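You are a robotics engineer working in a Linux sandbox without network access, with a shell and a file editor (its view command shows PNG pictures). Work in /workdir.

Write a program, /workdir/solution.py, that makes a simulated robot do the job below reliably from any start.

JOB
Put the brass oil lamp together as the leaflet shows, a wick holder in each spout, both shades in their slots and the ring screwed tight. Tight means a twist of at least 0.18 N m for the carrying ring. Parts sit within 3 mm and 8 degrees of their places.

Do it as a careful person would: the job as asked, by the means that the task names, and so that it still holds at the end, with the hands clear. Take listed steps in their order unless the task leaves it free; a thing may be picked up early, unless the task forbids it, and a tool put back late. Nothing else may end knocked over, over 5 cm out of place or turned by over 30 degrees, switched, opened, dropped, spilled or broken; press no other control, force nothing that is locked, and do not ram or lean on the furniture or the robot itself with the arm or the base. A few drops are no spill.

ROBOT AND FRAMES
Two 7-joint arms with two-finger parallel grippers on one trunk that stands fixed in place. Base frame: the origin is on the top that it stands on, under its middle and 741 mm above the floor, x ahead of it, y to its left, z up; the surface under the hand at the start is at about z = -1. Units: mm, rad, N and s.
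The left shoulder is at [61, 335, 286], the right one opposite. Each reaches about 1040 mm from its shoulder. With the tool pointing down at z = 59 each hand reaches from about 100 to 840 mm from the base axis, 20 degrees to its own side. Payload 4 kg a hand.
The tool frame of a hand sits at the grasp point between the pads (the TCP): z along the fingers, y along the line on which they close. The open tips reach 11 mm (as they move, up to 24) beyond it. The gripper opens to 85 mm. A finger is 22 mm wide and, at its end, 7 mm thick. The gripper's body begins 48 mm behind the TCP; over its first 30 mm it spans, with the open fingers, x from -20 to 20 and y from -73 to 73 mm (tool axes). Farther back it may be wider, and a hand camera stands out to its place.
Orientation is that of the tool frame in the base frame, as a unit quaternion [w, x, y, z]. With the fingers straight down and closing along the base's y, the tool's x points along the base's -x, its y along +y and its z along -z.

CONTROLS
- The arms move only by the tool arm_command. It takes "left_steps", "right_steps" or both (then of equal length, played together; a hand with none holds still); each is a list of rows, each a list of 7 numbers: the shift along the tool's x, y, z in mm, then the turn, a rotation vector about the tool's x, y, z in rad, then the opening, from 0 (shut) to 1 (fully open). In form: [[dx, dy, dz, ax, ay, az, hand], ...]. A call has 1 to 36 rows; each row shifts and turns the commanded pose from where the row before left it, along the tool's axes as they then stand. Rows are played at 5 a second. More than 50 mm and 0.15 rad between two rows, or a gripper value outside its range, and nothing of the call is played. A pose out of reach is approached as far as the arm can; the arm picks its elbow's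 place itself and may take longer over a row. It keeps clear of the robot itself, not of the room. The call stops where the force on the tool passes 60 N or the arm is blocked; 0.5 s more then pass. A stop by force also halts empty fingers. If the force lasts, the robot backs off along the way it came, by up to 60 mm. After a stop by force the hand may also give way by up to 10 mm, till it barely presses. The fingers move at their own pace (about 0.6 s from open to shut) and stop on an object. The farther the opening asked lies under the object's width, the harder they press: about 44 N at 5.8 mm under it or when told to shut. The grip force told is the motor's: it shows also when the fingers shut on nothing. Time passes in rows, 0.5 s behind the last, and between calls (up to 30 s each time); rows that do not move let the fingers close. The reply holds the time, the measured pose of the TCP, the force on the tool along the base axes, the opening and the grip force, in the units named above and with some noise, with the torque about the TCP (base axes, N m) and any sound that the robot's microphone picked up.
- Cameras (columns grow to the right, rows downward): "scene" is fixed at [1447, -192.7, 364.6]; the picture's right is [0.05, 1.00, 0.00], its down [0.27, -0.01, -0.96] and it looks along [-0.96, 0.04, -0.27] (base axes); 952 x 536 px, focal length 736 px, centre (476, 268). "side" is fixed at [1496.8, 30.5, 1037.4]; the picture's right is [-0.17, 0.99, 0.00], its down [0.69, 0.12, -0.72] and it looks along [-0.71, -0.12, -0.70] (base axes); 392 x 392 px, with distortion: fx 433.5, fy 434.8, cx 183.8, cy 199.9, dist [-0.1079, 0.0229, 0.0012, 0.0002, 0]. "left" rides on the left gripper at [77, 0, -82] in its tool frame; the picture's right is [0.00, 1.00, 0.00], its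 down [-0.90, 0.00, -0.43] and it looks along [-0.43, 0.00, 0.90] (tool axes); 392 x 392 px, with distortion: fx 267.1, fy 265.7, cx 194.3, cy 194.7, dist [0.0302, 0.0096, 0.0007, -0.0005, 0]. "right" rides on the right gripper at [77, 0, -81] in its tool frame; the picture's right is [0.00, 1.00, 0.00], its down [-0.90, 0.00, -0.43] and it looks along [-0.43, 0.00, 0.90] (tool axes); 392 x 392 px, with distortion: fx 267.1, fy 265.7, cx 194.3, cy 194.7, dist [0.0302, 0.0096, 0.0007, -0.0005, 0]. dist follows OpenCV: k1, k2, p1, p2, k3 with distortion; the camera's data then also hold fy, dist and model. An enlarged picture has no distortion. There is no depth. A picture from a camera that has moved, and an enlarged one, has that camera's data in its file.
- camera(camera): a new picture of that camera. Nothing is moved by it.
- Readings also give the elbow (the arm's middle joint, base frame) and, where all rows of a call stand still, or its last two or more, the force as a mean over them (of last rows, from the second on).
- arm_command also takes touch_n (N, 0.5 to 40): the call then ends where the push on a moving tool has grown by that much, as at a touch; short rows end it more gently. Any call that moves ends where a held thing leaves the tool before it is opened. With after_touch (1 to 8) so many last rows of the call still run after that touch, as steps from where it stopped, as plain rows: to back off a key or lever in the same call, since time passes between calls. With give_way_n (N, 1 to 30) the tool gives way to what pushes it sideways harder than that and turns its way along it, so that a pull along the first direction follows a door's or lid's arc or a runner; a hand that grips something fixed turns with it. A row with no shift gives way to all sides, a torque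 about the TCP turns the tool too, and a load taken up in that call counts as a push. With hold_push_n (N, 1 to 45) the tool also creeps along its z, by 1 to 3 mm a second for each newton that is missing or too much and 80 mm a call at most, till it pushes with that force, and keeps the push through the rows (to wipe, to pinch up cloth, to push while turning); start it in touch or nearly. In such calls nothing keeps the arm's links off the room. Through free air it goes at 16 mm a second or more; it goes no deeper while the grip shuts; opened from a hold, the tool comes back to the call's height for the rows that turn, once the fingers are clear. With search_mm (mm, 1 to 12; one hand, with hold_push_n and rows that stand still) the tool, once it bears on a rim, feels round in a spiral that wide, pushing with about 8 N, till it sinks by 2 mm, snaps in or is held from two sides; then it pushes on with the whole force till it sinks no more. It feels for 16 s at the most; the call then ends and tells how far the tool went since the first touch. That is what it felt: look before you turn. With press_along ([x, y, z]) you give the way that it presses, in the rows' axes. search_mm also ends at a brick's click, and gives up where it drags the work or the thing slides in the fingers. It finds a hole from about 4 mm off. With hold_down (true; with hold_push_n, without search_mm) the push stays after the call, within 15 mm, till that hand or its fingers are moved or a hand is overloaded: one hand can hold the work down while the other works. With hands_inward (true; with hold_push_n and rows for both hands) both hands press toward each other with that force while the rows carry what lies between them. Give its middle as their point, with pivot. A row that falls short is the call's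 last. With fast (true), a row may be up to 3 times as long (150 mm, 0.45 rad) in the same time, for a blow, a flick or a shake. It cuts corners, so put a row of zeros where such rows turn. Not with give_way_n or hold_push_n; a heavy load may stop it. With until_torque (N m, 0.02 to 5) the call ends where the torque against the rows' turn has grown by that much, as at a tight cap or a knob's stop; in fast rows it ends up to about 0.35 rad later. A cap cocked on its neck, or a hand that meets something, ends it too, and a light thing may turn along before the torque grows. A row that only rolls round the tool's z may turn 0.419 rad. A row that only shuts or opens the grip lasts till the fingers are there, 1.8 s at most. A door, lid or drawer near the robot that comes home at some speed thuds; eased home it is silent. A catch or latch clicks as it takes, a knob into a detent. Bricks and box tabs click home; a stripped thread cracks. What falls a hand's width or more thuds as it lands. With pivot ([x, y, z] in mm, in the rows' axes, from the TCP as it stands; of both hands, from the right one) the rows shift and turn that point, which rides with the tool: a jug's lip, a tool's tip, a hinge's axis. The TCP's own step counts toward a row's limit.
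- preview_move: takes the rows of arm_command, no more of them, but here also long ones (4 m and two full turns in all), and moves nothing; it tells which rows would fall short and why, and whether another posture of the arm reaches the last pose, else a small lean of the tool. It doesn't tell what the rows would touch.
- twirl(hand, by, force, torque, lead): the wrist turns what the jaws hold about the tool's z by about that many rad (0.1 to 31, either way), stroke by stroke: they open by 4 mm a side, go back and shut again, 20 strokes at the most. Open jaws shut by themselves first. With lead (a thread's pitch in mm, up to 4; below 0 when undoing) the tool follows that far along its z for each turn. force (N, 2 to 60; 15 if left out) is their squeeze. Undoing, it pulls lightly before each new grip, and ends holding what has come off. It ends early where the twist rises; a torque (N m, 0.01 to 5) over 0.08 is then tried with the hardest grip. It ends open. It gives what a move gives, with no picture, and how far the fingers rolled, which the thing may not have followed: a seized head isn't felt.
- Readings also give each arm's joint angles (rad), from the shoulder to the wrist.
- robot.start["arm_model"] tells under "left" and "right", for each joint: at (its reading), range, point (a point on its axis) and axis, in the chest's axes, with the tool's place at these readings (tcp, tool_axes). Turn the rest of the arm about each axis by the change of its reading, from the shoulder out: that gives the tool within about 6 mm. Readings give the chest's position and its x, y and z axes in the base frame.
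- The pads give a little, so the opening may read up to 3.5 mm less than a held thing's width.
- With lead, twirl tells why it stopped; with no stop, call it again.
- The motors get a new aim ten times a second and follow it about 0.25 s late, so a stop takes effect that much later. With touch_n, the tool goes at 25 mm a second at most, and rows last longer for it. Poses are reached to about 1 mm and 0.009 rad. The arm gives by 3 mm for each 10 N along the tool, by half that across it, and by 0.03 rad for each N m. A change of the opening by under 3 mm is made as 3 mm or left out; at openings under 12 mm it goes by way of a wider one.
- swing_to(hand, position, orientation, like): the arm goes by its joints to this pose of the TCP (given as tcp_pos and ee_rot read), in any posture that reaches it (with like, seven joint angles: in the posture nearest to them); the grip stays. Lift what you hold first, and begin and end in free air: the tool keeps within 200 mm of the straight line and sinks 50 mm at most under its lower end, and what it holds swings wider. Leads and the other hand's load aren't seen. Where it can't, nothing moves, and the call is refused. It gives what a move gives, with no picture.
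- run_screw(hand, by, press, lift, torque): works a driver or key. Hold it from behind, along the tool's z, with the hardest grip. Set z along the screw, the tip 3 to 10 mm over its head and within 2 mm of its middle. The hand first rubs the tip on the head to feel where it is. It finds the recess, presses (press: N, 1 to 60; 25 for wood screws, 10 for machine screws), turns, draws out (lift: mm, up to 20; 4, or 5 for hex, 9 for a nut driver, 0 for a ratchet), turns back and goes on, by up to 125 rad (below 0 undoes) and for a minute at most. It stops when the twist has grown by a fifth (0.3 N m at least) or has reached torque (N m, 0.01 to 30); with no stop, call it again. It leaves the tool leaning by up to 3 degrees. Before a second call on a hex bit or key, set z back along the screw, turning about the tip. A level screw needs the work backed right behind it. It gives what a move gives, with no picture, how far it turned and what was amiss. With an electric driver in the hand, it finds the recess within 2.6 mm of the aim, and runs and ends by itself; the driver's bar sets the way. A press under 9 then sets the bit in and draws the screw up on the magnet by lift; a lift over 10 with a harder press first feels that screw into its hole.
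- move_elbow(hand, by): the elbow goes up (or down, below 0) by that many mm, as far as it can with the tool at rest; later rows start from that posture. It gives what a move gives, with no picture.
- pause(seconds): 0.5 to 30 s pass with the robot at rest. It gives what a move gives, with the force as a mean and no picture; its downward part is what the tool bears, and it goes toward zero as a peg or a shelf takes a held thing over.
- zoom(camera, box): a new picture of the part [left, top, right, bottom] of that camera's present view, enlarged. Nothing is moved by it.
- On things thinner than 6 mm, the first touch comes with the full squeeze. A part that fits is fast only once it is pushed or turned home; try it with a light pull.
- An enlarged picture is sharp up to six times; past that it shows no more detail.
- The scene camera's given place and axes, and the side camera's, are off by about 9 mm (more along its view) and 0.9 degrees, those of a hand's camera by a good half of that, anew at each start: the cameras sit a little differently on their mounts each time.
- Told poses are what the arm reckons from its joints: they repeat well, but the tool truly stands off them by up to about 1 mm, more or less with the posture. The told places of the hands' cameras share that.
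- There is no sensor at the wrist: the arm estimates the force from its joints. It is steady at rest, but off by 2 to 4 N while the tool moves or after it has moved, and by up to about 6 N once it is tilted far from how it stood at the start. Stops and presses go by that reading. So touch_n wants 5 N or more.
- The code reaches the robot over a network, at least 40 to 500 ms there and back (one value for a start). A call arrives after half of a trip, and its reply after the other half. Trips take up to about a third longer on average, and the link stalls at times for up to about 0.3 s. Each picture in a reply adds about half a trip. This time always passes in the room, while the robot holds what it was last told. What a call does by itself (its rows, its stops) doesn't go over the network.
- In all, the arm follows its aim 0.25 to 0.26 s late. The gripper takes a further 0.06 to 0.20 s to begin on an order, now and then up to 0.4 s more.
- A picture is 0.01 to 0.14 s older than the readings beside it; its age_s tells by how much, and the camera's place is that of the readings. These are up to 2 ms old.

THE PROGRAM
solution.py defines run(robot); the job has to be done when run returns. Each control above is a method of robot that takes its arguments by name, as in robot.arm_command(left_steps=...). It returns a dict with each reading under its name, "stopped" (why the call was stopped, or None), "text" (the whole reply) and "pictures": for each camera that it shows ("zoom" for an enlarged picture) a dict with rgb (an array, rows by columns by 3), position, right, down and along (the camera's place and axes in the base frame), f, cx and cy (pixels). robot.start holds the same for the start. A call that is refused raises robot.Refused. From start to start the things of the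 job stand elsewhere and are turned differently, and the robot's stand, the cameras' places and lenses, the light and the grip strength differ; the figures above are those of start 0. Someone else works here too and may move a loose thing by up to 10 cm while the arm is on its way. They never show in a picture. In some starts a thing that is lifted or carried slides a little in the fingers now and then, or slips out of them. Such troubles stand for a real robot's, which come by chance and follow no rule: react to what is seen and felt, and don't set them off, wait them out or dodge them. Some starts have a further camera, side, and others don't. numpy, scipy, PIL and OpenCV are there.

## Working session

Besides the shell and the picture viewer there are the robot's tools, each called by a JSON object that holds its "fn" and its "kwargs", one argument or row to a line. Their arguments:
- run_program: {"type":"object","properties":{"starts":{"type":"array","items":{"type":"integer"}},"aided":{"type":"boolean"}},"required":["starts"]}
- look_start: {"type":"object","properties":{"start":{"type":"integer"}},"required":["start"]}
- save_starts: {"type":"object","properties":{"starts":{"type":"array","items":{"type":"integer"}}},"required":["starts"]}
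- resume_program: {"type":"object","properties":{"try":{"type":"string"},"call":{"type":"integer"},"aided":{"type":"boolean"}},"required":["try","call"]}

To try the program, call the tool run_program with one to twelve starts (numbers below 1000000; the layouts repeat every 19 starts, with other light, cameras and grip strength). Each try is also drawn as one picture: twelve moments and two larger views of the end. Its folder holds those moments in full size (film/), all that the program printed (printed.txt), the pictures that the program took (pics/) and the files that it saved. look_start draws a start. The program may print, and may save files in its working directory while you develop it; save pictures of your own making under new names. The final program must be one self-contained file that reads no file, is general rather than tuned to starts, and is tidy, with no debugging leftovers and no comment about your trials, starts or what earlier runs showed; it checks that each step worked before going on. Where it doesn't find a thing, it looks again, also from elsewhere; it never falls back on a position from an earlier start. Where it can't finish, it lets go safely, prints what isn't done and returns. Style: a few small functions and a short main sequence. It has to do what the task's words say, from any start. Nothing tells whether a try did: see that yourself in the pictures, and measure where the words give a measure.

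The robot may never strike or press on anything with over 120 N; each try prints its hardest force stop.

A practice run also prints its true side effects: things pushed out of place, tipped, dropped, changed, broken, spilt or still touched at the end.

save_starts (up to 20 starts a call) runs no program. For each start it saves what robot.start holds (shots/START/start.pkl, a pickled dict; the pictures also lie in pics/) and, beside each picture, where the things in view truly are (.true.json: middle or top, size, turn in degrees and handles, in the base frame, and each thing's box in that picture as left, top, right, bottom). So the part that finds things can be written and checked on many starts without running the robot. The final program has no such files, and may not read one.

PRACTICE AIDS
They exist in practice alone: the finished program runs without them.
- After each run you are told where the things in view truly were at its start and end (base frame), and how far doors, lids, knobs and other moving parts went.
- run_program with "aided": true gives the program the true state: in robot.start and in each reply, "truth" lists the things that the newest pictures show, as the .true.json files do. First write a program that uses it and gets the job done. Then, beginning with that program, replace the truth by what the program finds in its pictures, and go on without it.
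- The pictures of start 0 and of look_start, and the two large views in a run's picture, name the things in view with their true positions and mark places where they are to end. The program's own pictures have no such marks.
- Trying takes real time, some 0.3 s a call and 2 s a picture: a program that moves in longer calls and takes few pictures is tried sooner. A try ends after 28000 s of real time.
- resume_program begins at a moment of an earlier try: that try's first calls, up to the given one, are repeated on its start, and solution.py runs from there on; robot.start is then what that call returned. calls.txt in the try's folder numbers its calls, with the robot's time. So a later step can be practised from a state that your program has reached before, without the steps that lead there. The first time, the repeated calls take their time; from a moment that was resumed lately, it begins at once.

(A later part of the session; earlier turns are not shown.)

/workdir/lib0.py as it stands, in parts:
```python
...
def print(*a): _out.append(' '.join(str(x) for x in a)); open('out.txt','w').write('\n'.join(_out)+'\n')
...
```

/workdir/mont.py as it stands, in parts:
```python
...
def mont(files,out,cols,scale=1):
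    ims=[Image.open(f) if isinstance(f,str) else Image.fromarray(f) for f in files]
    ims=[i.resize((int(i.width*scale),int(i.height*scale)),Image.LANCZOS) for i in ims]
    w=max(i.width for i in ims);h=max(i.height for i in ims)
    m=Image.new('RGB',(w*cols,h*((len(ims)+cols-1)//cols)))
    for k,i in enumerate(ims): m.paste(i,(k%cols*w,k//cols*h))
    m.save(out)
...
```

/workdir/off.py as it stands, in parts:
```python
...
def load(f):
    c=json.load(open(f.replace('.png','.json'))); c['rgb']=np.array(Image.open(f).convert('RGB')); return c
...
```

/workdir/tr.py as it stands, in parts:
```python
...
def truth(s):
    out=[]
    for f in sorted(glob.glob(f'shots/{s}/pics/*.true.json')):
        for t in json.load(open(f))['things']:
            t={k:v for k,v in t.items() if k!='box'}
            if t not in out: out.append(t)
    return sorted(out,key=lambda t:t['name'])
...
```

View /tmp/a.png

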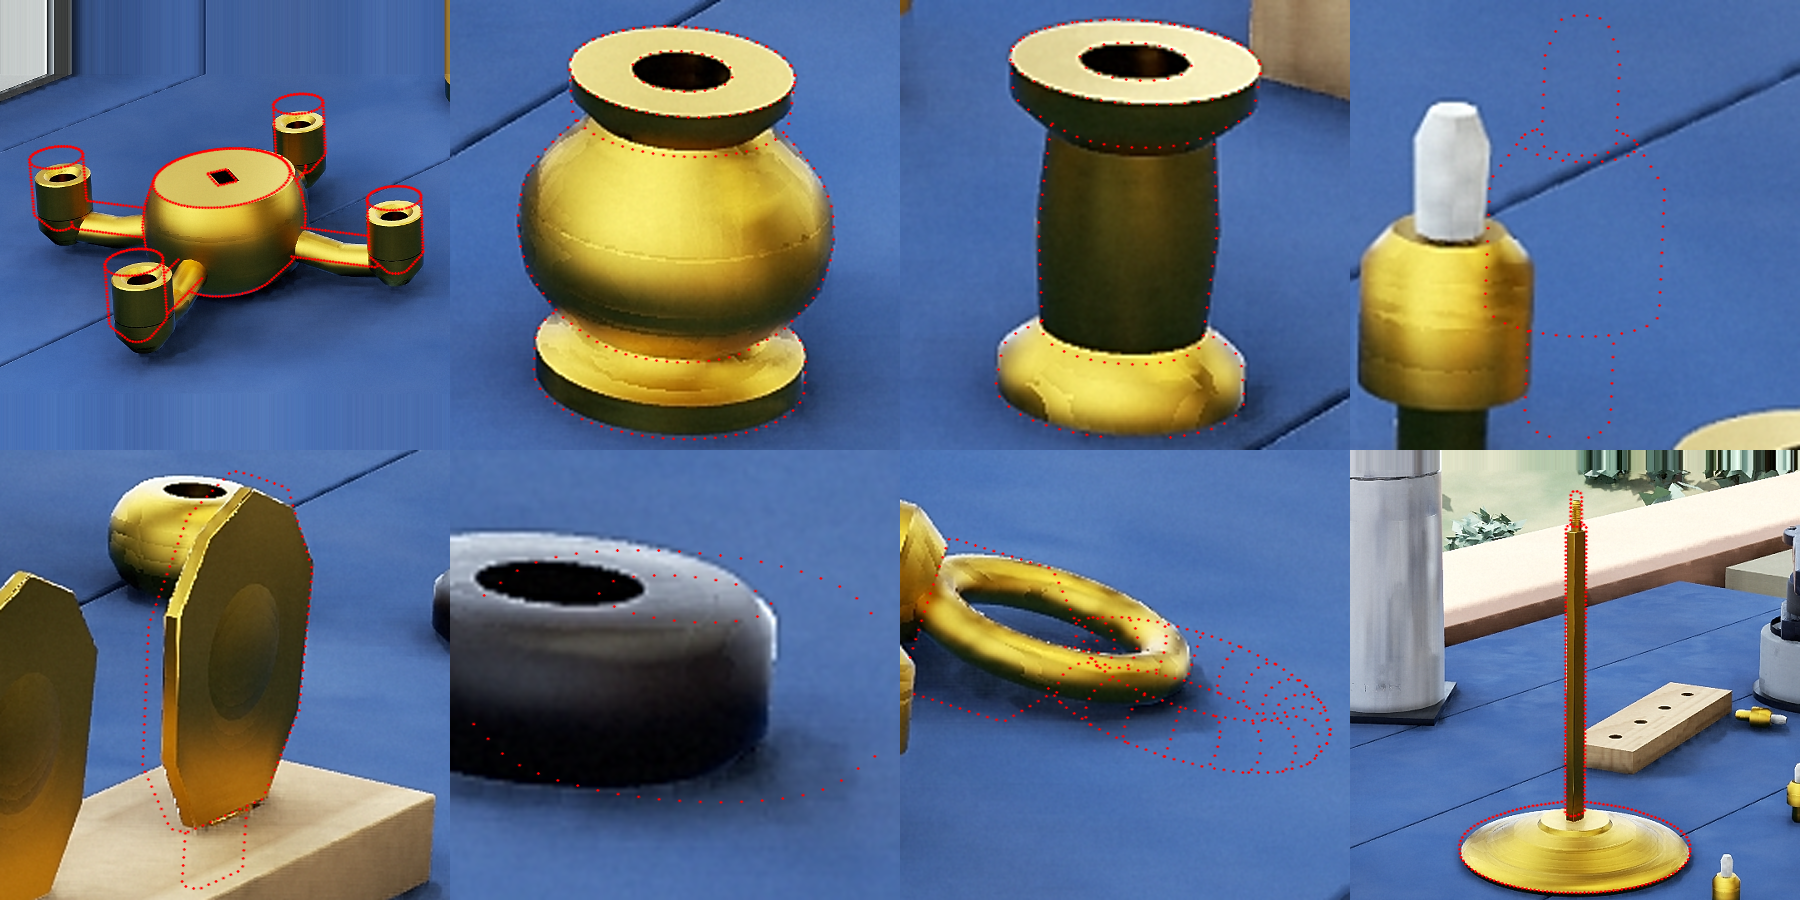

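```bash
cd /workdir && ls && cat src/1_shapes.py && cat src/2_vision.py
```

```text
geo.py
lib0.py
lv.py
mont.py
off.py
pics
runs
shots
solution.py
src
start0
tr.py
"""Assembles the brass oil lamp in the leaflet's order.

Lengths are in mm, angles in degrees, poses are 4 x 4 matrices in the base frame.
"""
import itertools
from dataclasses import dataclass

import cv2
import numpy as np
from scipy import ndimage
from scipy.spatial import ConvexHull, cKDTree
from scipy.spatial.transform import Rotation

UP = np.array([0.0, 0.0, 1.0])
RANDOM = np.random.default_rng(0)
inv = np.linalg.inv
norm = np.linalg.norm


class Setback(Exception):
    """A step did not work and has to be tried anew."""


# ---------------------------------------------------------------- poses

def pose(place=(0, 0, 0), turn=np.eye(3)):
    """One pose, or a stack of them."""
    place = np.asarray(place, float)
    T = np.zeros(np.broadcast_shapes(place.shape[:-1], turn.shape[:-2]) + (4, 4))
    T[..., :3, :3], T[..., :3, 3], T[..., 3, 3] = turn, place, 1
    return T


def turned(axes, angles):
    return pose(turn=Rotation.from_euler(axes, angles, degrees=True).as_matrix())


def shifted(T, by):
    return pose(by) @ T


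def apply(T, points):
    return np.asarray(points, float) @ T[:3, :3].T + T[:3, 3]


def wrapped(angle):
    return (angle + 180) % 360 - 180


def angle_between(A, B):
    return np.degrees(Rotation.from_matrix(A[:3, :3].T @ B[:3, :3]).magnitude())


def lean_of(T):
    return np.degrees(np.arccos(np.clip(T[2, 2], -1, 1)))


# ---------------------------------------------------------------- shapes

def circle(radius, z, corners=40):
    a = np.arange(corners) * 2 * np.pi / corners
    return np.stack([radius * np.cos(a), radius * np.sin(a), np.full(corners, z)], 1)


def lathe(*profile):
    """Points of a turned piece, from (radius, height) pairs."""
    return np.vstack([circle(radius, z) for radius, z in profile])


def oblong(length, width, z):
    return np.array([[-1, -1, 0], [1, -1, 0], [1, 1, 0], [-1, 1, 0]]) * [length / 2, width / 2, 0] + z * UP


def box(xs, ys, zs):
    return np.array(list(itertools.product(xs, ys, zs)), float)


def plate(thickness, *half_outline):
    return np.vstack([box((-x, x), (-thickness / 2, thickness / 2), [z]) for x, z in half_outline])


def hoop(radius, wire, height, links=20):
    """The pieces of a ring of round wire that stands in the xz plane."""
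    cut = circle(wire, 0, 16) + [radius, 0, 0]
    cuts = [apply(turned("y", 360 * i / links), cut) + height * UP for i in range(links + 1)]
    return [np.vstack(pair) for pair in zip(cuts, cuts[1:])]


class Shape:
    """A solid made of convex pieces; rims are sharp edges, anticlockwise as seen from outside."""

    def __init__(self, pieces, rims=()):
        self.pieces, self.rims = list(pieces), list(rims)
        self.faces = [np.unique(ConvexHull(p).equations.round(6), axis=0) for p in self.pieces]
        self.corners = np.vstack(self.pieces)
        self.middle = (self.corners.min(0) + self.corners.max(0)) / 2
        self.radius = norm(self.corners - self.middle, axis=1).max()
        self._skins = {}

    def skin(self, spacing):
        """Points spread over the surface."""
        if spacing not in self._skins:
            facets = np.vstack([p[ConvexHull(p).simplices] for p in self.pieces])
            areas = norm(np.cross(facets[:, 1] - facets[:, 0], facets[:, 2] - facets[:, 0]), axis=1)
            facets = np.repeat(facets, np.ceil(3 * areas / spacing ** 2).astype(int), 0)
            points = np.einsum("nk,nkd->nd", RANDOM.dirichlet([1, 1, 1], len(facets)), facets)
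            points = np.vstack([self.corners, points])
            self._skins[spacing] = points[np.unique(points // spacing, axis=0, return_index=True)[1]]
        return self._skins[spacing]

    def hides(self, T, points, eye):
        """Which of the points the shape, standing at T, hides from the eye."""
        points, eye = apply(inv(T), points), apply(inv(T), eye)
        rays = (eye - points) / norm(eye - points, axis=1, keepdims=True)
        hidden = np.zeros(len(points), bool)
        for piece, faces in zip(self.pieces, self.faces):
            centre = piece.mean(0)
            near = norm(np.cross(centre - points, rays), axis=1) < norm(piece - centre, axis=1).max() + 1
            slope = rays[near] @ faces[:, :3].T + 1e-12
            reach = -(points[near] @ faces[:, :3].T + faces[:, 3] + 0.03) / slope
            enter, leave = np.where(slope < 0, reach, 0).max(1), np.where(slope > 0, reach, np.inf).min(1)
            hidden[near] |= leave > enter
        return hidden


ROD_TOP, ROD_SHOULDER, BORE = 210, 191, 6.25
SPOUTS = box((-44.5, 44.5), (-44.5, 44.5), [0])
SLOTS = box((-72, 72), [0], [0])
SPOUT_TOP = 36

ROD = Shape([box((-5, 5), (-3, 3), (22, ROD_SHOULDER)), lathe((3, ROD_SHOULDER), (3, ROD_TOP - 1.8), (2, ROD_TOP))],
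            [oblong(10, 6, ROD_SHOULDER), circle(2, ROD_TOP)])
FOOT = Shape([lathe((67, 0), (67, 3), (55, 9), (40, 14), (21, 22))] + ROD.pieces)
VASE = Shape([lathe((17, 0), (17, 4), (12, 8)),
              lathe((12, 8), (15.5, 11), (18.3, 15), (19.4, 18), (19.7, 21), (19.4, 24), (18.2, 27), (15, 31), (10.5, 36)),
              lathe((13.5, 36.5), (14, 42))], [circle(14, 42), circle(BORE, 42)])
BALL = Shape([lathe(*[(9 + 7 * np.sin(np.pi * z / 20), z) for z in range(0, 21, 2)])], [circle(BORE, 20)])
FONT = Shape([lathe((17, 0), (24, 7), (27, 14), (27.5, 20), (26.5, 27), (23, 36))]
             + [lathe((4, 10), (9, 16), (9, SPOUT_TOP)) + s for s in SPOUTS]
             + [apply(turned("yz", [90, a]), lathe((5, 24), (5, 56))) + 15 * UP for a in range(45, 360, 90)],
             [circle(23, 36), oblong(10.8, 6.8, 36)] + [circle(r, SPOUT_TOP) + s for s in SPOUTS for r in (9,)])
WICK = Shape([lathe((3, 0), (3.7, 1), (3.7, 11)), lathe((7.5, 11), (7.5, 22), (5, 26)),
              lathe((3.2, 26), (3.2, 34), (2, 37))], [circle(5, 26)])
COVER = Shape([lathe((24.5, 0), (24.5, 8), (18, 11.5), (11, 14))], [circle(BORE, 14), circle(24.5, 8)])
BEAM = Shape([box((-90, 90), (-8, 8), (0, 12))],
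             [oblong(180, 16, 12), oblong(11, 7, 12)] + [oblong(15.5, 4.3, 12) + s for s in SLOTS])
SPOOL = Shape([lathe((14, 0), (13.5, 4), (9, 7)), lathe((9, 7), (10, 20), (9, 33)), lathe((9, 33), (13.5, 36), (14, 40))],
              [circle(14, 40), circle(BORE, 40)])
COLLAR = Shape([lathe((13, 0), (16, 3), (16, 9), (13, 12))], [circle(BORE, 12)])
RING = Shape([lathe((11, 0), (11, 14), (5, 19))] + hoop(16, 3.5, 35), [circle(11, 0)[::-1]])
SHADE = Shape([plate(3, (7, 0), (7, 11)), plate(3, (12, 11), (22, 24), (23, 48), (13, 64), (0, 69))])


# ---------------------------------------------------------------- pictures

class Picture:
    """An undistorted picture from a camera at `eye`; screens are (shape, pose) pairs that may hide things."""

    def __init__(self, data, eye, screens=()):
        self.rgb = np.asarray(data["rgb"], np.float32)
        self.eye, self.screens = eye, list(screens)
        self.f, self.centre = data["f"], np.array([data["cx"], data["cy"]]) - 0.5
        self.size = np.array(self.rgb.shape[1::-1])
        self.tones = cv2.GaussianBlur(np.sqrt(self.rgb + 4), (0, 0), 0.9)

    def project(self, points):
        local = apply(inv(self.eye), points)
        return self.centre + self.f * local[..., :2] / np.maximum(local[..., 2:], 5)

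    def holds(self, pixels, border=0):
        return ((pixels >= border) & (pixels <= self.size - 1 - border)).all(-1)

    def scale_at(self, point):
        """Pixels to the mm."""
        return self.f / max(apply(inv(self.eye), point)[2], 5)

    def point_at(self, pixel, height):
        ray = self.eye[:3, :3] @ [*(pixel - self.centre) / self.f, 1]
        return self.eye[:3, 3] + ray * (height - self.eye[2, 3]) / min(ray[2], -0.01)

    def mask(self, solids):
        """The pixels that these (shape, pose) pairs cover."""
        mask = np.zeros(self.rgb.shape[:2], np.uint8)
        for shape, T in solids:
            fill(mask, [self.project(apply(T, piece)) for piece in shape.pieces])
        return mask > 0

    def edge_field(self, blur):
        """Strength and doubled direction of the edges, so that all clear edges count alike."""
        gy, gx = np.gradient(self.tones, axis=(0, 1))
        xx, xy, yy = (gx * gx).sum(2), (gx * gy).sum(2), (gy * gy).sum(2)
        around = cv2.GaussianBlur(xx + yy, (0, 0), 3)
        return cv2.GaussianBlur(np.dstack([xx - yy, 2 * xy]) / (around + 0.03)[..., None], (0, 0), blur)


def fill(canvas, clouds):
    for cloud in clouds:
        cv2.fillConvexPoly(canvas, cv2.convexHull(np.round(cloud * 16).astype(np.int32)), 1, shift=4)


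def sample(image, pixels):
    pixels = pixels.astype(np.float32)
    return cv2.remap(image, pixels[..., 0], pixels[..., 1], cv2.INTER_LINEAR, borderMode=cv2.BORDER_REPLICATE)


def trace(picture, loop, spacing):
    """Points along a closed line in space, with the line's normals in the picture."""
    loop = np.vstack([loop, loop[:1]])
    steps = np.diff(picture.project(loop), axis=0)
    lengths = norm(steps, axis=1) + 1e-9
    ends = np.cumsum(lengths)
    at = np.arange(spacing / 2, ends[-1], spacing)
    i = np.searchsorted(ends, at)
    points = loop[i + 1] - (loop[i + 1] - loop[i]) * ((ends[i] - at) / lengths[i])[:, None]
    return points, steps[i, ::-1] * [1, -1] / lengths[i, None]


def outline(picture, shape, T, spacing=5):
    """The points of the shape's edges that the picture can show, with their normals."""
    eye, loops = picture.eye[:3, 3], []
    for piece in shape.pieces:
        piece = apply(T, piece)
        loops.append(piece[cv2.convexHull(picture.project(piece).astype(np.float32), returnPoints=False)[:, 0]])
    for rim in shape.rims:
        rim = apply(T, rim)
        if np.cross(rim[1] - rim[0], rim[2] - rim[1]) @ (eye - rim[0]) > 0:
            loops.append(rim)
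    points, normals = map(np.vstack, zip(*[trace(picture, loop, spacing) for loop in loops]))
    seen = picture.holds(picture.project(points), 4)
    for solid, at in [(shape, T)] + picture.screens:
        seen[seen] = ~solid.hides(at, points[seen], eye)
    return points[seen], normals[seen]


def edge_offsets(picture, pixels, normals, reach):
    """How far along each normal the best edge lies, and how clear it is (0 to 1)."""
    along = np.arange(-reach - 1, reach + 1.1, 0.5)
    tones = sample(picture.tones, pixels[:, None] + along[:, None] * normals[:, None])
    slope, along = norm(tones[:, 2:] - tones[:, :-2], axis=2), along[2:-2]
    before, here, after = slope[:, :-2], slope[:, 1:-1], slope[:, 2:]
    peaks = here * ((here >= before) & (here > after))
    best = np.arange(len(pixels)), np.argmax(peaks * np.exp(-(along / reach) ** 2), 1)
    bend = np.minimum(before[best] - 2 * here[best] + after[best], -1e-6)
    offsets = along[best[1]] + np.clip(0.25 * (before[best] - after[best]) / bend, -0.5, 0.5)
    return offsets, np.clip((peaks[best] - 0.08) / 0.2, 0, 1)


class Fit:
    """Lays a shape's edges onto those in the pictures, starting from a guess.

    `spread` tells how far the guess may be off along and about `axes`.
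    The result is `pose`, and `quality`: the share of the edges that were found there.
    """

    def __init__(self, shape, guess, pictures, spread, axes=np.eye(3)):
        self.shape, self.guess, self.pictures = shape, guess, pictures
        self.frame, self.spread = pose(apply(guess, shape.middle), axes), np.array(spread, float)
        self.change, self.quality = np.zeros(6), 0.0
        for width in (1.0, 0.3, 0.1):
            self.search(width)
        for reach in (4, 3, 2.5, 2.5, 2.5):
            self.snap(reach)
        self.pose = self.motion(self.change) @ guess

    def motion(self, change):
        change = change * self.spread
        return self.frame @ pose(change[:3], Rotation.from_rotvec(change[3:], degrees=True).as_matrix()) @ inv(self.frame)

    def edges(self):
        """For each picture: the edge pixels, their normals and how they move with the pose."""
        now = self.motion(self.change)
        nudges = [self.motion(self.change + step) @ inv(now) for step in np.eye(6) * 0.01]
        for picture in self.pictures:
            points, normals = outline(picture, self.shape, now @ self.guess)
            if len(points) >= 10:
                pixels = picture.project(points)
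                flow = np.stack([picture.project(apply(nudge, points)) - pixels for nudge in nudges], 2) / 0.01
                yield picture, pixels, normals, flow

    def search(self, width):
        trials = RANDOM.normal(size=(1200, 6)) * width * np.linspace(0, 1, 1200)[:, None] ** 0.3
        scores = np.zeros(len(trials))
        for picture, pixels, normals, flow in self.edges():
            some = slice(None, None, 1 + len(pixels) // 250)
            (nx, ny), flow = normals[some].T, flow[some]
            field = picture.edge_field(np.clip(0.12 * width * np.sqrt((flow ** 2).sum((1, 2)).mean()), 0.8, 7))
            moved = pixels[some] + (trials @ flow.reshape(-1, 6).T).reshape(len(trials), -1, 2)
            scores += (sample(field, moved) * np.stack([nx * nx - ny * ny, 2 * nx * ny], 1)).sum((1, 2))
        self.change += trials[np.argmax(scores * (1 - 0.006 * ((self.change + trials) ** 2).sum(1)))]

    def snap(self, reach):
        system, pull, found = np.eye(6), -self.change, [[0.0]]
        for picture, pixels, normals, flow in self.edges():
            offsets, clear = edge_offsets(picture, pixels, normals, reach)
            rows = np.einsum("nk,nkd->nd", normals, flow)
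            weights = 0.3 * clear / (1 + (3 * offsets / reach) ** 2)
            system, pull = system + rows.T * weights @ rows, pull + rows.T @ (weights * offsets)
            found.append(clear * (abs(offsets) < 1.6))
        self.change += np.linalg.solve(system, pull)
        self.quality = np.concatenate(found).mean()
```

```bash
cd /workdir && cat lib0.py off.py tr.py geo.py lv.py mont.py; ls runs
```

```text
import numpy as np, time, pickle
from scipy.spatial.transform import Rotation as Rot
np.set_printoptions(precision=2,suppress=True,linewidth=200)
def q2R(q): return Rot.from_quat([q[1],q[2],q[3],q[0]]).as_matrix()
def Rz(a): return Rot.from_euler('z',a,degrees=True).as_matrix()
def Ry(a): return Rot.from_euler('y',a,degrees=True).as_matrix()
def att(h,tilt): return Rz(h)@Ry(-tilt)@np.diag([1.,-1,-1])
def proj(c,P):
    d=np.asarray(P,float)-c['position']; z=d@c['along']
    return np.stack([c['cx']+c['f']*(d@c['right'])/z,c['cy']+c.get('fy',c['f'])*(d@c['down'])/z],-1),z
LOG=[]
def zoom_at(robot,name,c,P,r,tag=None,**extra):
    (u,v),z=proj(c,P); k=r*c['f']/z; H,W=c['rgb'].shape[:2]
    k=min(k,H/2); u=np.clip(u,k,W-k); v=np.clip(v,k,H-k)
    p=robot.zoom(camera=name,box=[float(u-k),float(v-k),float(u+k),float(v+k)])['pictures']['zoom']
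    LOG.append(dict(p,tag=tag,name=name,**extra)); return p
_out=[]
def print(*a): _out.append(' '.join(str(x) for x in a)); open('out.txt','w').write('\n'.join(_out)+'\n')
def save(): pickle.dump(LOG,open('log.pkl','wb'))
class H:
    def __init__(s,robot,h):
        s.robot=robot; s.r=robot.start; s.h=h; s.op=s.r[h+'_grip_width']/85.1; s.p,s.R=s.pose()
        s.op=min(s.op,1.)
        s.head=180.; s.tilt=0.
        s.c=robot.camera(camera=h)['pictures'][h]; s.cp=s.R.T@(s.c['position']-s.p); s.cR=s.R.T@np.array([s.c[k] for k in('right','down','along')]).T
    def pose(s): return np.array(s.r[s.h+'_tcp_pos']),q2R(s.r[s.h+'_ee_rot'])
    def rows(s,way,step=40):
        rows=[]
        for p,head,tilt in way:
            p=np.array(p,float); p0,h0,t0=s.p,s.head,s.tilt
            n=int(max(1,np.ceil(np.linalg.norm(p-p0)/step),np.ceil(np.hypot(head-h0,tilt-t0)/8)))
            for i in range(1,n+1):
                q=p0+(p-p0)*i/n; R=att(h0+(head-h0)*i/n,t0+(tilt-t0)*i/n)
                rows.append([*(s.R.T@(q-s.p)).tolist(),*Rot.from_matrix(s.R.T@R).as_rotvec().tolist(),s.op]); s.p,s.R=q,R
            s.head,s.tilt=head,tilt
        return rows
    def play(s,rows,**kw):
        for i in range(0,len(rows),36): s.r=s.robot.arm_command(**{s.h+'_steps':rows[i:i+36]},**kw)
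        s.show()
        if s.r['stopped'] or 'out of reach' in s.r['text'] or kw:
            s.p,s.R=s.pose()
            s.head+=(np.degrees(np.arctan2(s.R[0,1],-s.R[1,1]))-s.head+180)%360-180; s.tilt=np.degrees(np.arctan2(s.R[2,0],-s.R[2,2]))
    def show(s):
        p1,R1=s.pose(); h=s.h
        ex=[l for l in s.r['text'].split('\n') if not l.startswith(('t:','left_','right_','chest')) and 'joints allow' not in l]
        print(h,s.p,s.head,s.tilt,'err',p1-s.p,np.degrees(Rot.from_matrix(R1@s.R.T).as_rotvec()),'t',s.r['t'],'F',s.r[h+'_ft_force'],'w',s.r[h+'_grip_width'],s.r[h+'_grip_force'],np.array(s.r[h+'_joint angles']),s.r[h+'_elbow'][2],ex)
    def move(s,p,head=None,tilt=None,op=None,step=40,**kw):
        if op is not None: s.op=op
        s.play(s.rows([(p,s.head if head is None else head,s.tilt if tilt is None else tilt)],step),**kw)
    def grip(s,op): s.op=op; s.play([[0,0,0,0,0,0,op]])
    def cam(s):
        p,R=s.pose(); A=R@s.cR
        return dict(s.c,position=p+R@s.cp,right=A[:,0],down=A[:,1],along=A[:,2])
    def zoom(s,P,r,tag=None): return zoom_at(s.robot,s.h,s.cam(),P,r,tag,tcp=s.pose(),w=s.r[s.h+'_grip_width'],q=s.r[s.h+'_joint angles'])
    def view(s,P,r,head,tilt,d,tag=None):
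        R=att(head,tilt); s.move(np.array(P)-R@(s.cp+d*s.cR[:,2]),head,tilt); return s.zoom(P,r,tag)
    def pads(s):
        p,R=s.pose()
        s.grip(1)
        for y in(-45,45): s.zoom(p+R@[11,y,-8],24,'padopen')
        s.grip(0); s.zoom(p+R@[11,0,5],20,'padshut'); s.grip(1)
import glob,json,pickle,time
for f in sorted(glob.glob('/workdir/src/*.py')): exec(compile(open(f).read(),f,'exec'))
from mont import mont
from PIL import Image
np.set_printoptions(precision=2,suppress=True,linewidth=200)
def eye(c): return pose(c['position'],Rotation.from_matrix(np.array([c[k] for k in('right','down','along')]).T).as_matrix())
def load(f):
    c=json.load(open(f.replace('.png','.json'))); c['rgb']=np.array(Image.open(f).convert('RGB')); return c
def draw(p,solids,s=1,crop=None):
    im=cv2.resize(p.rgb.astype(np.uint8),None,fx=s,fy=s,interpolation=cv2.INTER_CUBIC)
    for sh,T in solids:
        for u in p.project(outline(p,sh,T)[0]): cv2.circle(im,tuple(np.round(((u+.5)*s-.5)*16).astype(int).tolist()),12,(255,0,0),-1,cv2.LINE_AA,4)
    if im.shape[1]>im.shape[0]:
        o=(im.shape[1]-im.shape[0])//2; im=im[:,o:o+im.shape[0]]
    return im
def show(T): return f"{T[:3,3]} {Rotation.from_matrix(T[:3,:3]).as_euler('ZYX',degrees=True)}"
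import json,glob,pickle
def truth(s):
    out=[]
    for f in sorted(glob.glob(f'shots/{s}/pics/*.true.json')):
        for t in json.load(open(f))['things']:
            t={k:v for k,v in t.items() if k!='box'}
            if t not in out: out.append(t)
    return sorted(out,key=lambda t:t['name'])
if __name__=='__main__':
  for s in range(20):
    st=pickle.load(open(f'shots/{s}/start.pkl','rb'))
    print('==',s,st['left_tcp_pos'],st['right_tcp_pos'],list(st['pictures']),st['pictures']['scene']['position'], st.get('chest position'))
    for t in truth(s): print('   ',t['name'],t['centre'],t['size'],t['yaw'],t['tilt'],t['foot_top_z'],{k:v for k,v in t.items() if k not in('name','centre','size','yaw','tilt','foot_top_z')})
import json,cv2,numpy as np
from PIL import Image
def load(f):
    c=json.load(open(f.replace('.png','.json'))); c={k:(np.array(v) if isinstance(v,list) else v) for k,v in c.items()}
    c['rgb']=np.array(Image.open(f).convert('RGB')); return c
def proj(c,P):
    d=np.asarray(P,float)-c['position']; z=d@c['along']
    return np.stack([c['cx']+c['f']*(d@c['right'])/z,c['cy']+c.get('fy',c['f'])*(d@c['down'])/z],-1)
def rect(c,o,u,v,ur,vr,s=10,grid=5):
    U,V=np.meshgrid(np.arange(ur[0],ur[1],1/s),np.arange(vr[1],vr[0],-1/s))
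    p=proj(c,np.array(o)+U[...,None]*np.array(u)+V[...,None]*np.array(v)).astype(np.float32)-.5
    im=cv2.remap(c['rgb'],p[...,0],p[...,1],cv2.INTER_CUBIC)
    g=im.copy()
    for x in range(int(np.ceil(ur[0]/grid))*grid,ur[1],grid):
        X=int(round((x-ur[0])*s)); cv2.line(g,(X,0),(X,9999),(255,0,0) if x%10==0 else (255,255,255),1)
        if x%10==0: cv2.putText(im,str(x),(X+1,10),0,.35,(255,255,255));cv2.putText(g,str(x),(X+1,10),0,.35,(255,255,255))
    for y in range(int(np.ceil(vr[0]/grid))*grid,vr[1],grid):
        Y=int(round((vr[1]-y)*s)); cv2.line(g,(0,Y),(9999,Y),(255,0,0) if y%10==0 else (255,255,255),1)
        if y%10==0: cv2.putText(im,str(y),(0,Y-1),0,.35,(255,255,255));cv2.putText(g,str(y),(0,Y-1),0,.35,(255,255,255))
    return cv2.addWeighted(im,.65,g,.35,0)
import pickle,sys
from mont import mont
L=pickle.load(open(sys.argv[1]+'/log.pkl','rb'))
tags=sys.argv[4:]
S=[p for p in L if not tags or p['tag'] in tags]
print([(i,p['tag']) for i,p in enumerate(L) if not tags or p['tag'] in tags])
mont([p['rgb'] for p in S],'/tmp/a.png',int(sys.argv[2]),float(sys.argv[3]))
import sys
from PIL import Image
def mont(files,out,cols,scale=1):
    ims=[Image.open(f) if isinstance(f,str) else Image.fromarray(f) for f in files]
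    ims=[i.resize((int(i.width*scale),int(i.height*scale)),Image.LANCZOS) for i in ims]
    w=max(i.width for i in ims);h=max(i.height for i in ims)
    m=Image.new('RGB',(w*cols,h*((len(ims)+cols-1)//cols)))
    for k,i in enumerate(ims): m.paste(i,(k%cols*w,k//cols*h))
    m.save(out)
if __name__=='__main__':
    mont(sys.argv[4:],sys.argv[1],int(sys.argv[2]),float(sys.argv[3]))
002_start6
003_start0
004_start0
005_start0
006_start0
007_start19
```

```bash
cd /workdir && python mont.py /tmp/a.png 4 0.5 runs/005_start0/pics/0{03,04,05,06,07,08,09,10,11,12,13,14,15,16,17,18}_*.png; python -c "
from tr import truth
for t in truth(0): print(t['name'],t['centre'],t['size'],t['yaw'],t['tilt'],t['foot_top_z'])"; ls runs/005_start0/pics | grep png | tr '\n' ' '
```

```text
ball turning [317.0, -40.0, 9.0] [32.0, 32.0, 20.0] -113.0 0 [-1.0, 19.0]
carrying ring [388.0, 69.0, 7.0] [41.0, 22.0, 55.0] -34.0 101 [-9.0, 23.0]
font cover [440.0, 6.0, 6.0] [49.0, 49.0, 14.0] -46.0 0 [-1.0, 13.0]
lamp foot [407.0, -155.0, 104.0] [134.0, 134.0, 210.0] 144.0 0 [-1.0, 209.0]
lamp shade [279.0, 65.0, 38.0] [46.0, 3.0, 69.0] 164.0 0 [4.0, 73.0]
lamp shade [210.0, 85.0, 38.0] [46.0, 3.0, 69.0] 164.0 0 [4.0, 73.0]
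oil font [690.0, -364.0, 17.0] [107.0, 107.0, 36.0] -143.0 0 [-1.0, 35.0]
oil lamp leaflet [563.0, -509.0, 132.0] [420.0, 193.0, 265.0] 147.0 0 [-1.0, 264.0]
shade arm [816.0, -222.0, 5.0] [180.0, 16.0, 12.0] -7.0 0 [-1.0, 11.0]
spool turning [300.0, 143.0, 19.0] [28.0, 28.0, 40.0] -132.0 0 [-1.0, 39.0]
vase turning [583.0, -25.0, 20.0] [40.0, 40.0, 42.0] 152.0 0 [-1.0, 41.0]
wick holder [161.0, -184.0, 17.0] [15.0, 15.0, 37.0] -129.0 0 [-1.0, 36.0]
wick holder [537.0, -231.0, 17.0] [15.0, 15.0, 37.0] -129.0 0 [-1.0, 36.0]
wick holder [459.0, 63.0, 17.0] [15.0, 15.0, 37.0] -48.0 0 [-1.0, 36.0]
wick holder [330.0, -213.0, 17.0] [15.0, 15.0, 37.0] 72.0 0 [-1.0, 36.0]
wooden collar [82.0, -39.0, 5.0] [32.0, 32.0, 12.0] 155.0 0 [-1.0, 11.0]
000_left.png 000_right.png 000_scene.png 000_side.png 001_right.png 002_left.png 003_zoom.png 004_zoom.png 005_zoom.png 006_zoom.png 007_zoom.png 008_zoom.png 009_zoom.png 010_zoom.png 011_zoom.png 013_zoom.png 014_zoom.png 015_zoom.png 016_zoom.png 017_zoom.png 018_zoom.png 068_zoom.png 069_zoom.png 071_zoom.png 072_zoom.png 075_zoom.png 076_zoom.png 078_zoom.png 079_zoom.png 082_zoom.png 084_zoom.png 086_zoom.png 089_zoom.png 093_zoom.png 095_zoom.png 098_zoom.png 100_zoom.png 103_zoom.png Traceback (most recent call last):
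  File "/workdir/mont.py", line 11, in <module>
    mont(sys.argv[4:],sys.argv[1],int(sys.argv[2]),float(sys.argv[3]))
    ~~~~^^^^^^^^^^^^^^^^^^^^^^^^^^^^^^^^^^^^^^^^^^^^^^^^^^^^^^^^^^^^^^
  File "/workdir/mont.py", line 4, in mont
    ims=[Image.open(f) if isinstance(f,str) else Image.fromarray(f) for f in files]
         ~~~~~~~~~~^^^
    fp = builtins.open(filename, "rb")
FileNotFoundError: [Errno 2] No such file or directory: 'runs/005_start0/pics/012_*.png'
```

View /tmp/a.png

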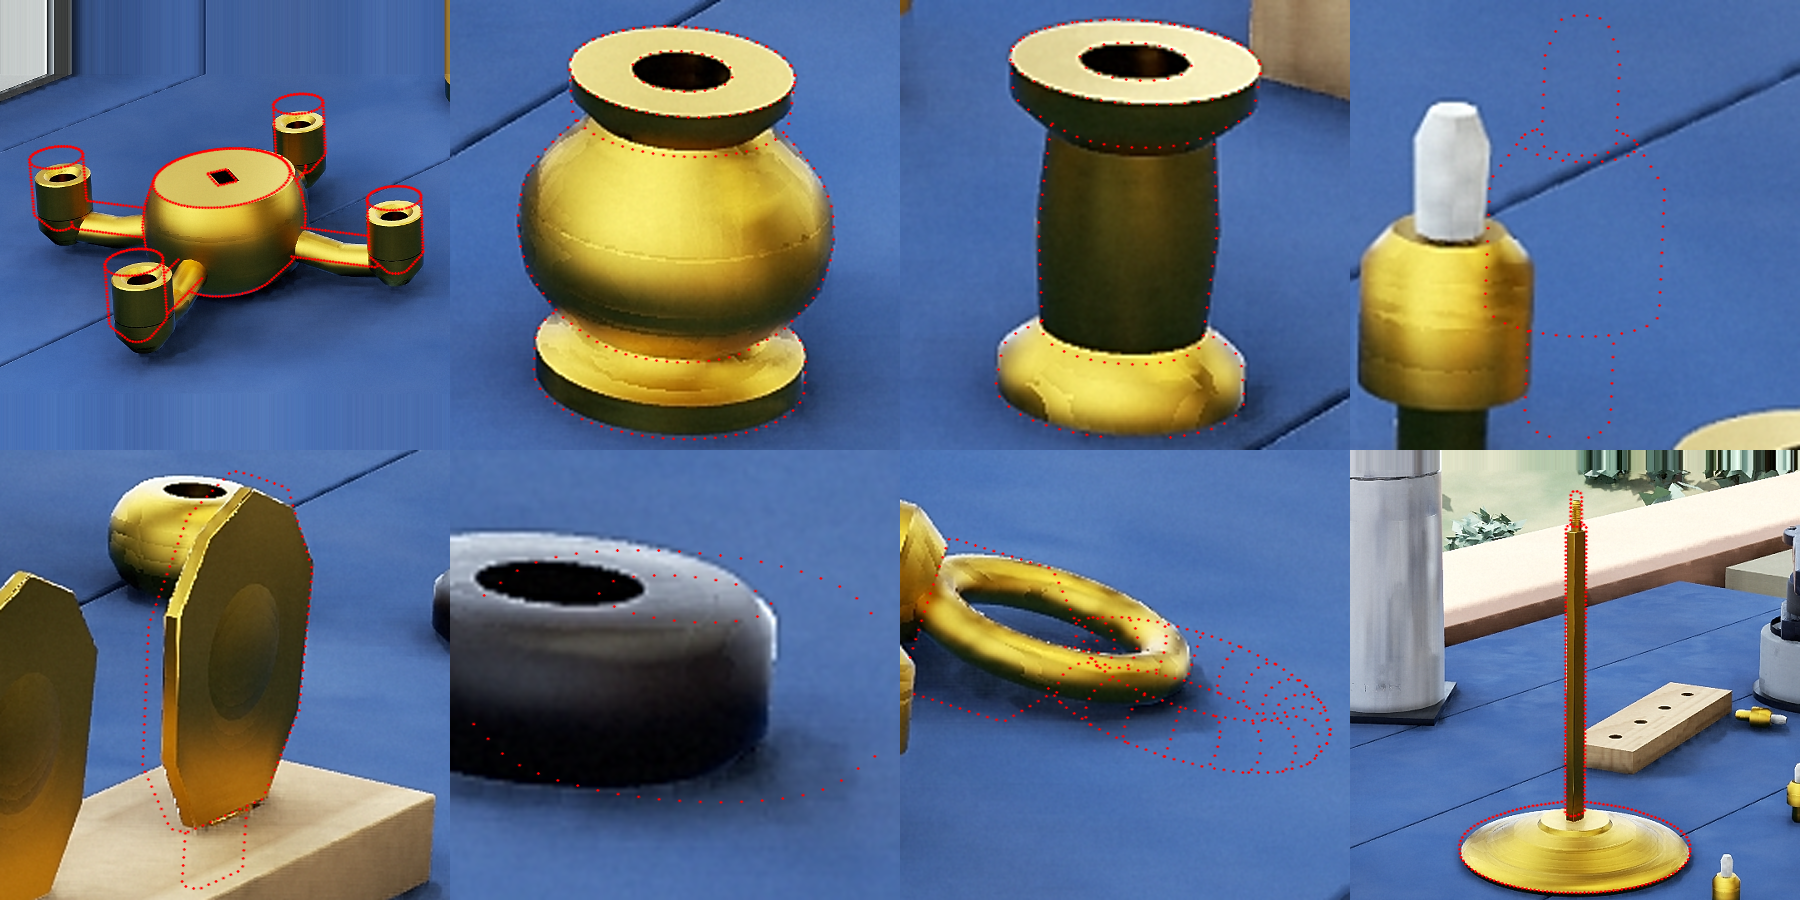

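View /workdir/start0/pics/000_scene.png

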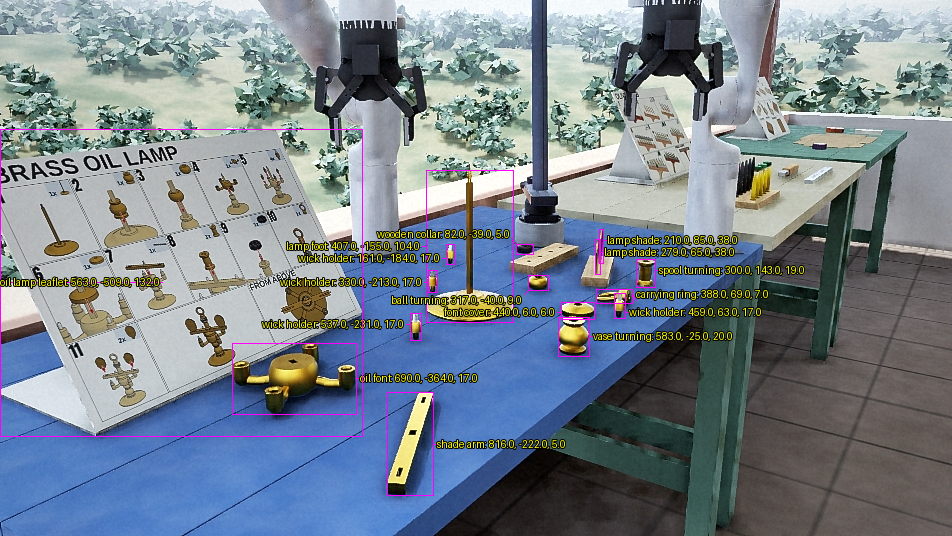

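```bash
cd /workdir && python mont.py /tmp/a.png 5 0.35 runs/005_start0/pics/0{03,04,05,06,07,08,09,10,11,13,14,15,16,17,18}_*.png; python lv.py runs/006_start0 1 1 >/tmp/o.txt; cat /tmp/o.txt; python mont.py /tmp/b.png 5 0.35 runs/005_start0/pics/0{03,04,05,06,07,08,09,10,11,13,14,15,16,17,18}_*.png; python - <<'E'
import pickle
from mont import mont
L=pickle.load(open('runs/006_start0/log.pkl','rb'))
mont([p['rgb'] for p in L if p['tag'].startswith('in')],'/tmp/a.png',5,.75)
E
```

```text
[(0, 'padopen'), (1, 'padopen'), (2, 'padshut'), (3, 'padopen'), (4, 'padopen'), (5, 'padshut'), (6, 'vase'), (7, 'vase'), (8, 'in vase'), (9, 'font'), (10, 'font'), (11, 'in font'), (12, 'arm'), (13, 'arm'), (14, 'in arm'), (15, 'wick'), (16, 'wick'), (17, 'in wick'), (18, 'cover'), (19, 'cover'), (20, 'in cover'), (21, 'ring'), (22, 'ring'), (23, 'ring'), (24, 'ring'), (25, 'in ring'), (26, 'ball'), (27, 'ball'), (28, 'in ball'), (29, 'spool'), (30, 'spool'), (31, 'in spool'), (32, 'shade'), (33, 'shade'), (34, 'in shade'), (35, 'collar'), (36, 'collar'), (37, 'in collar')]
```

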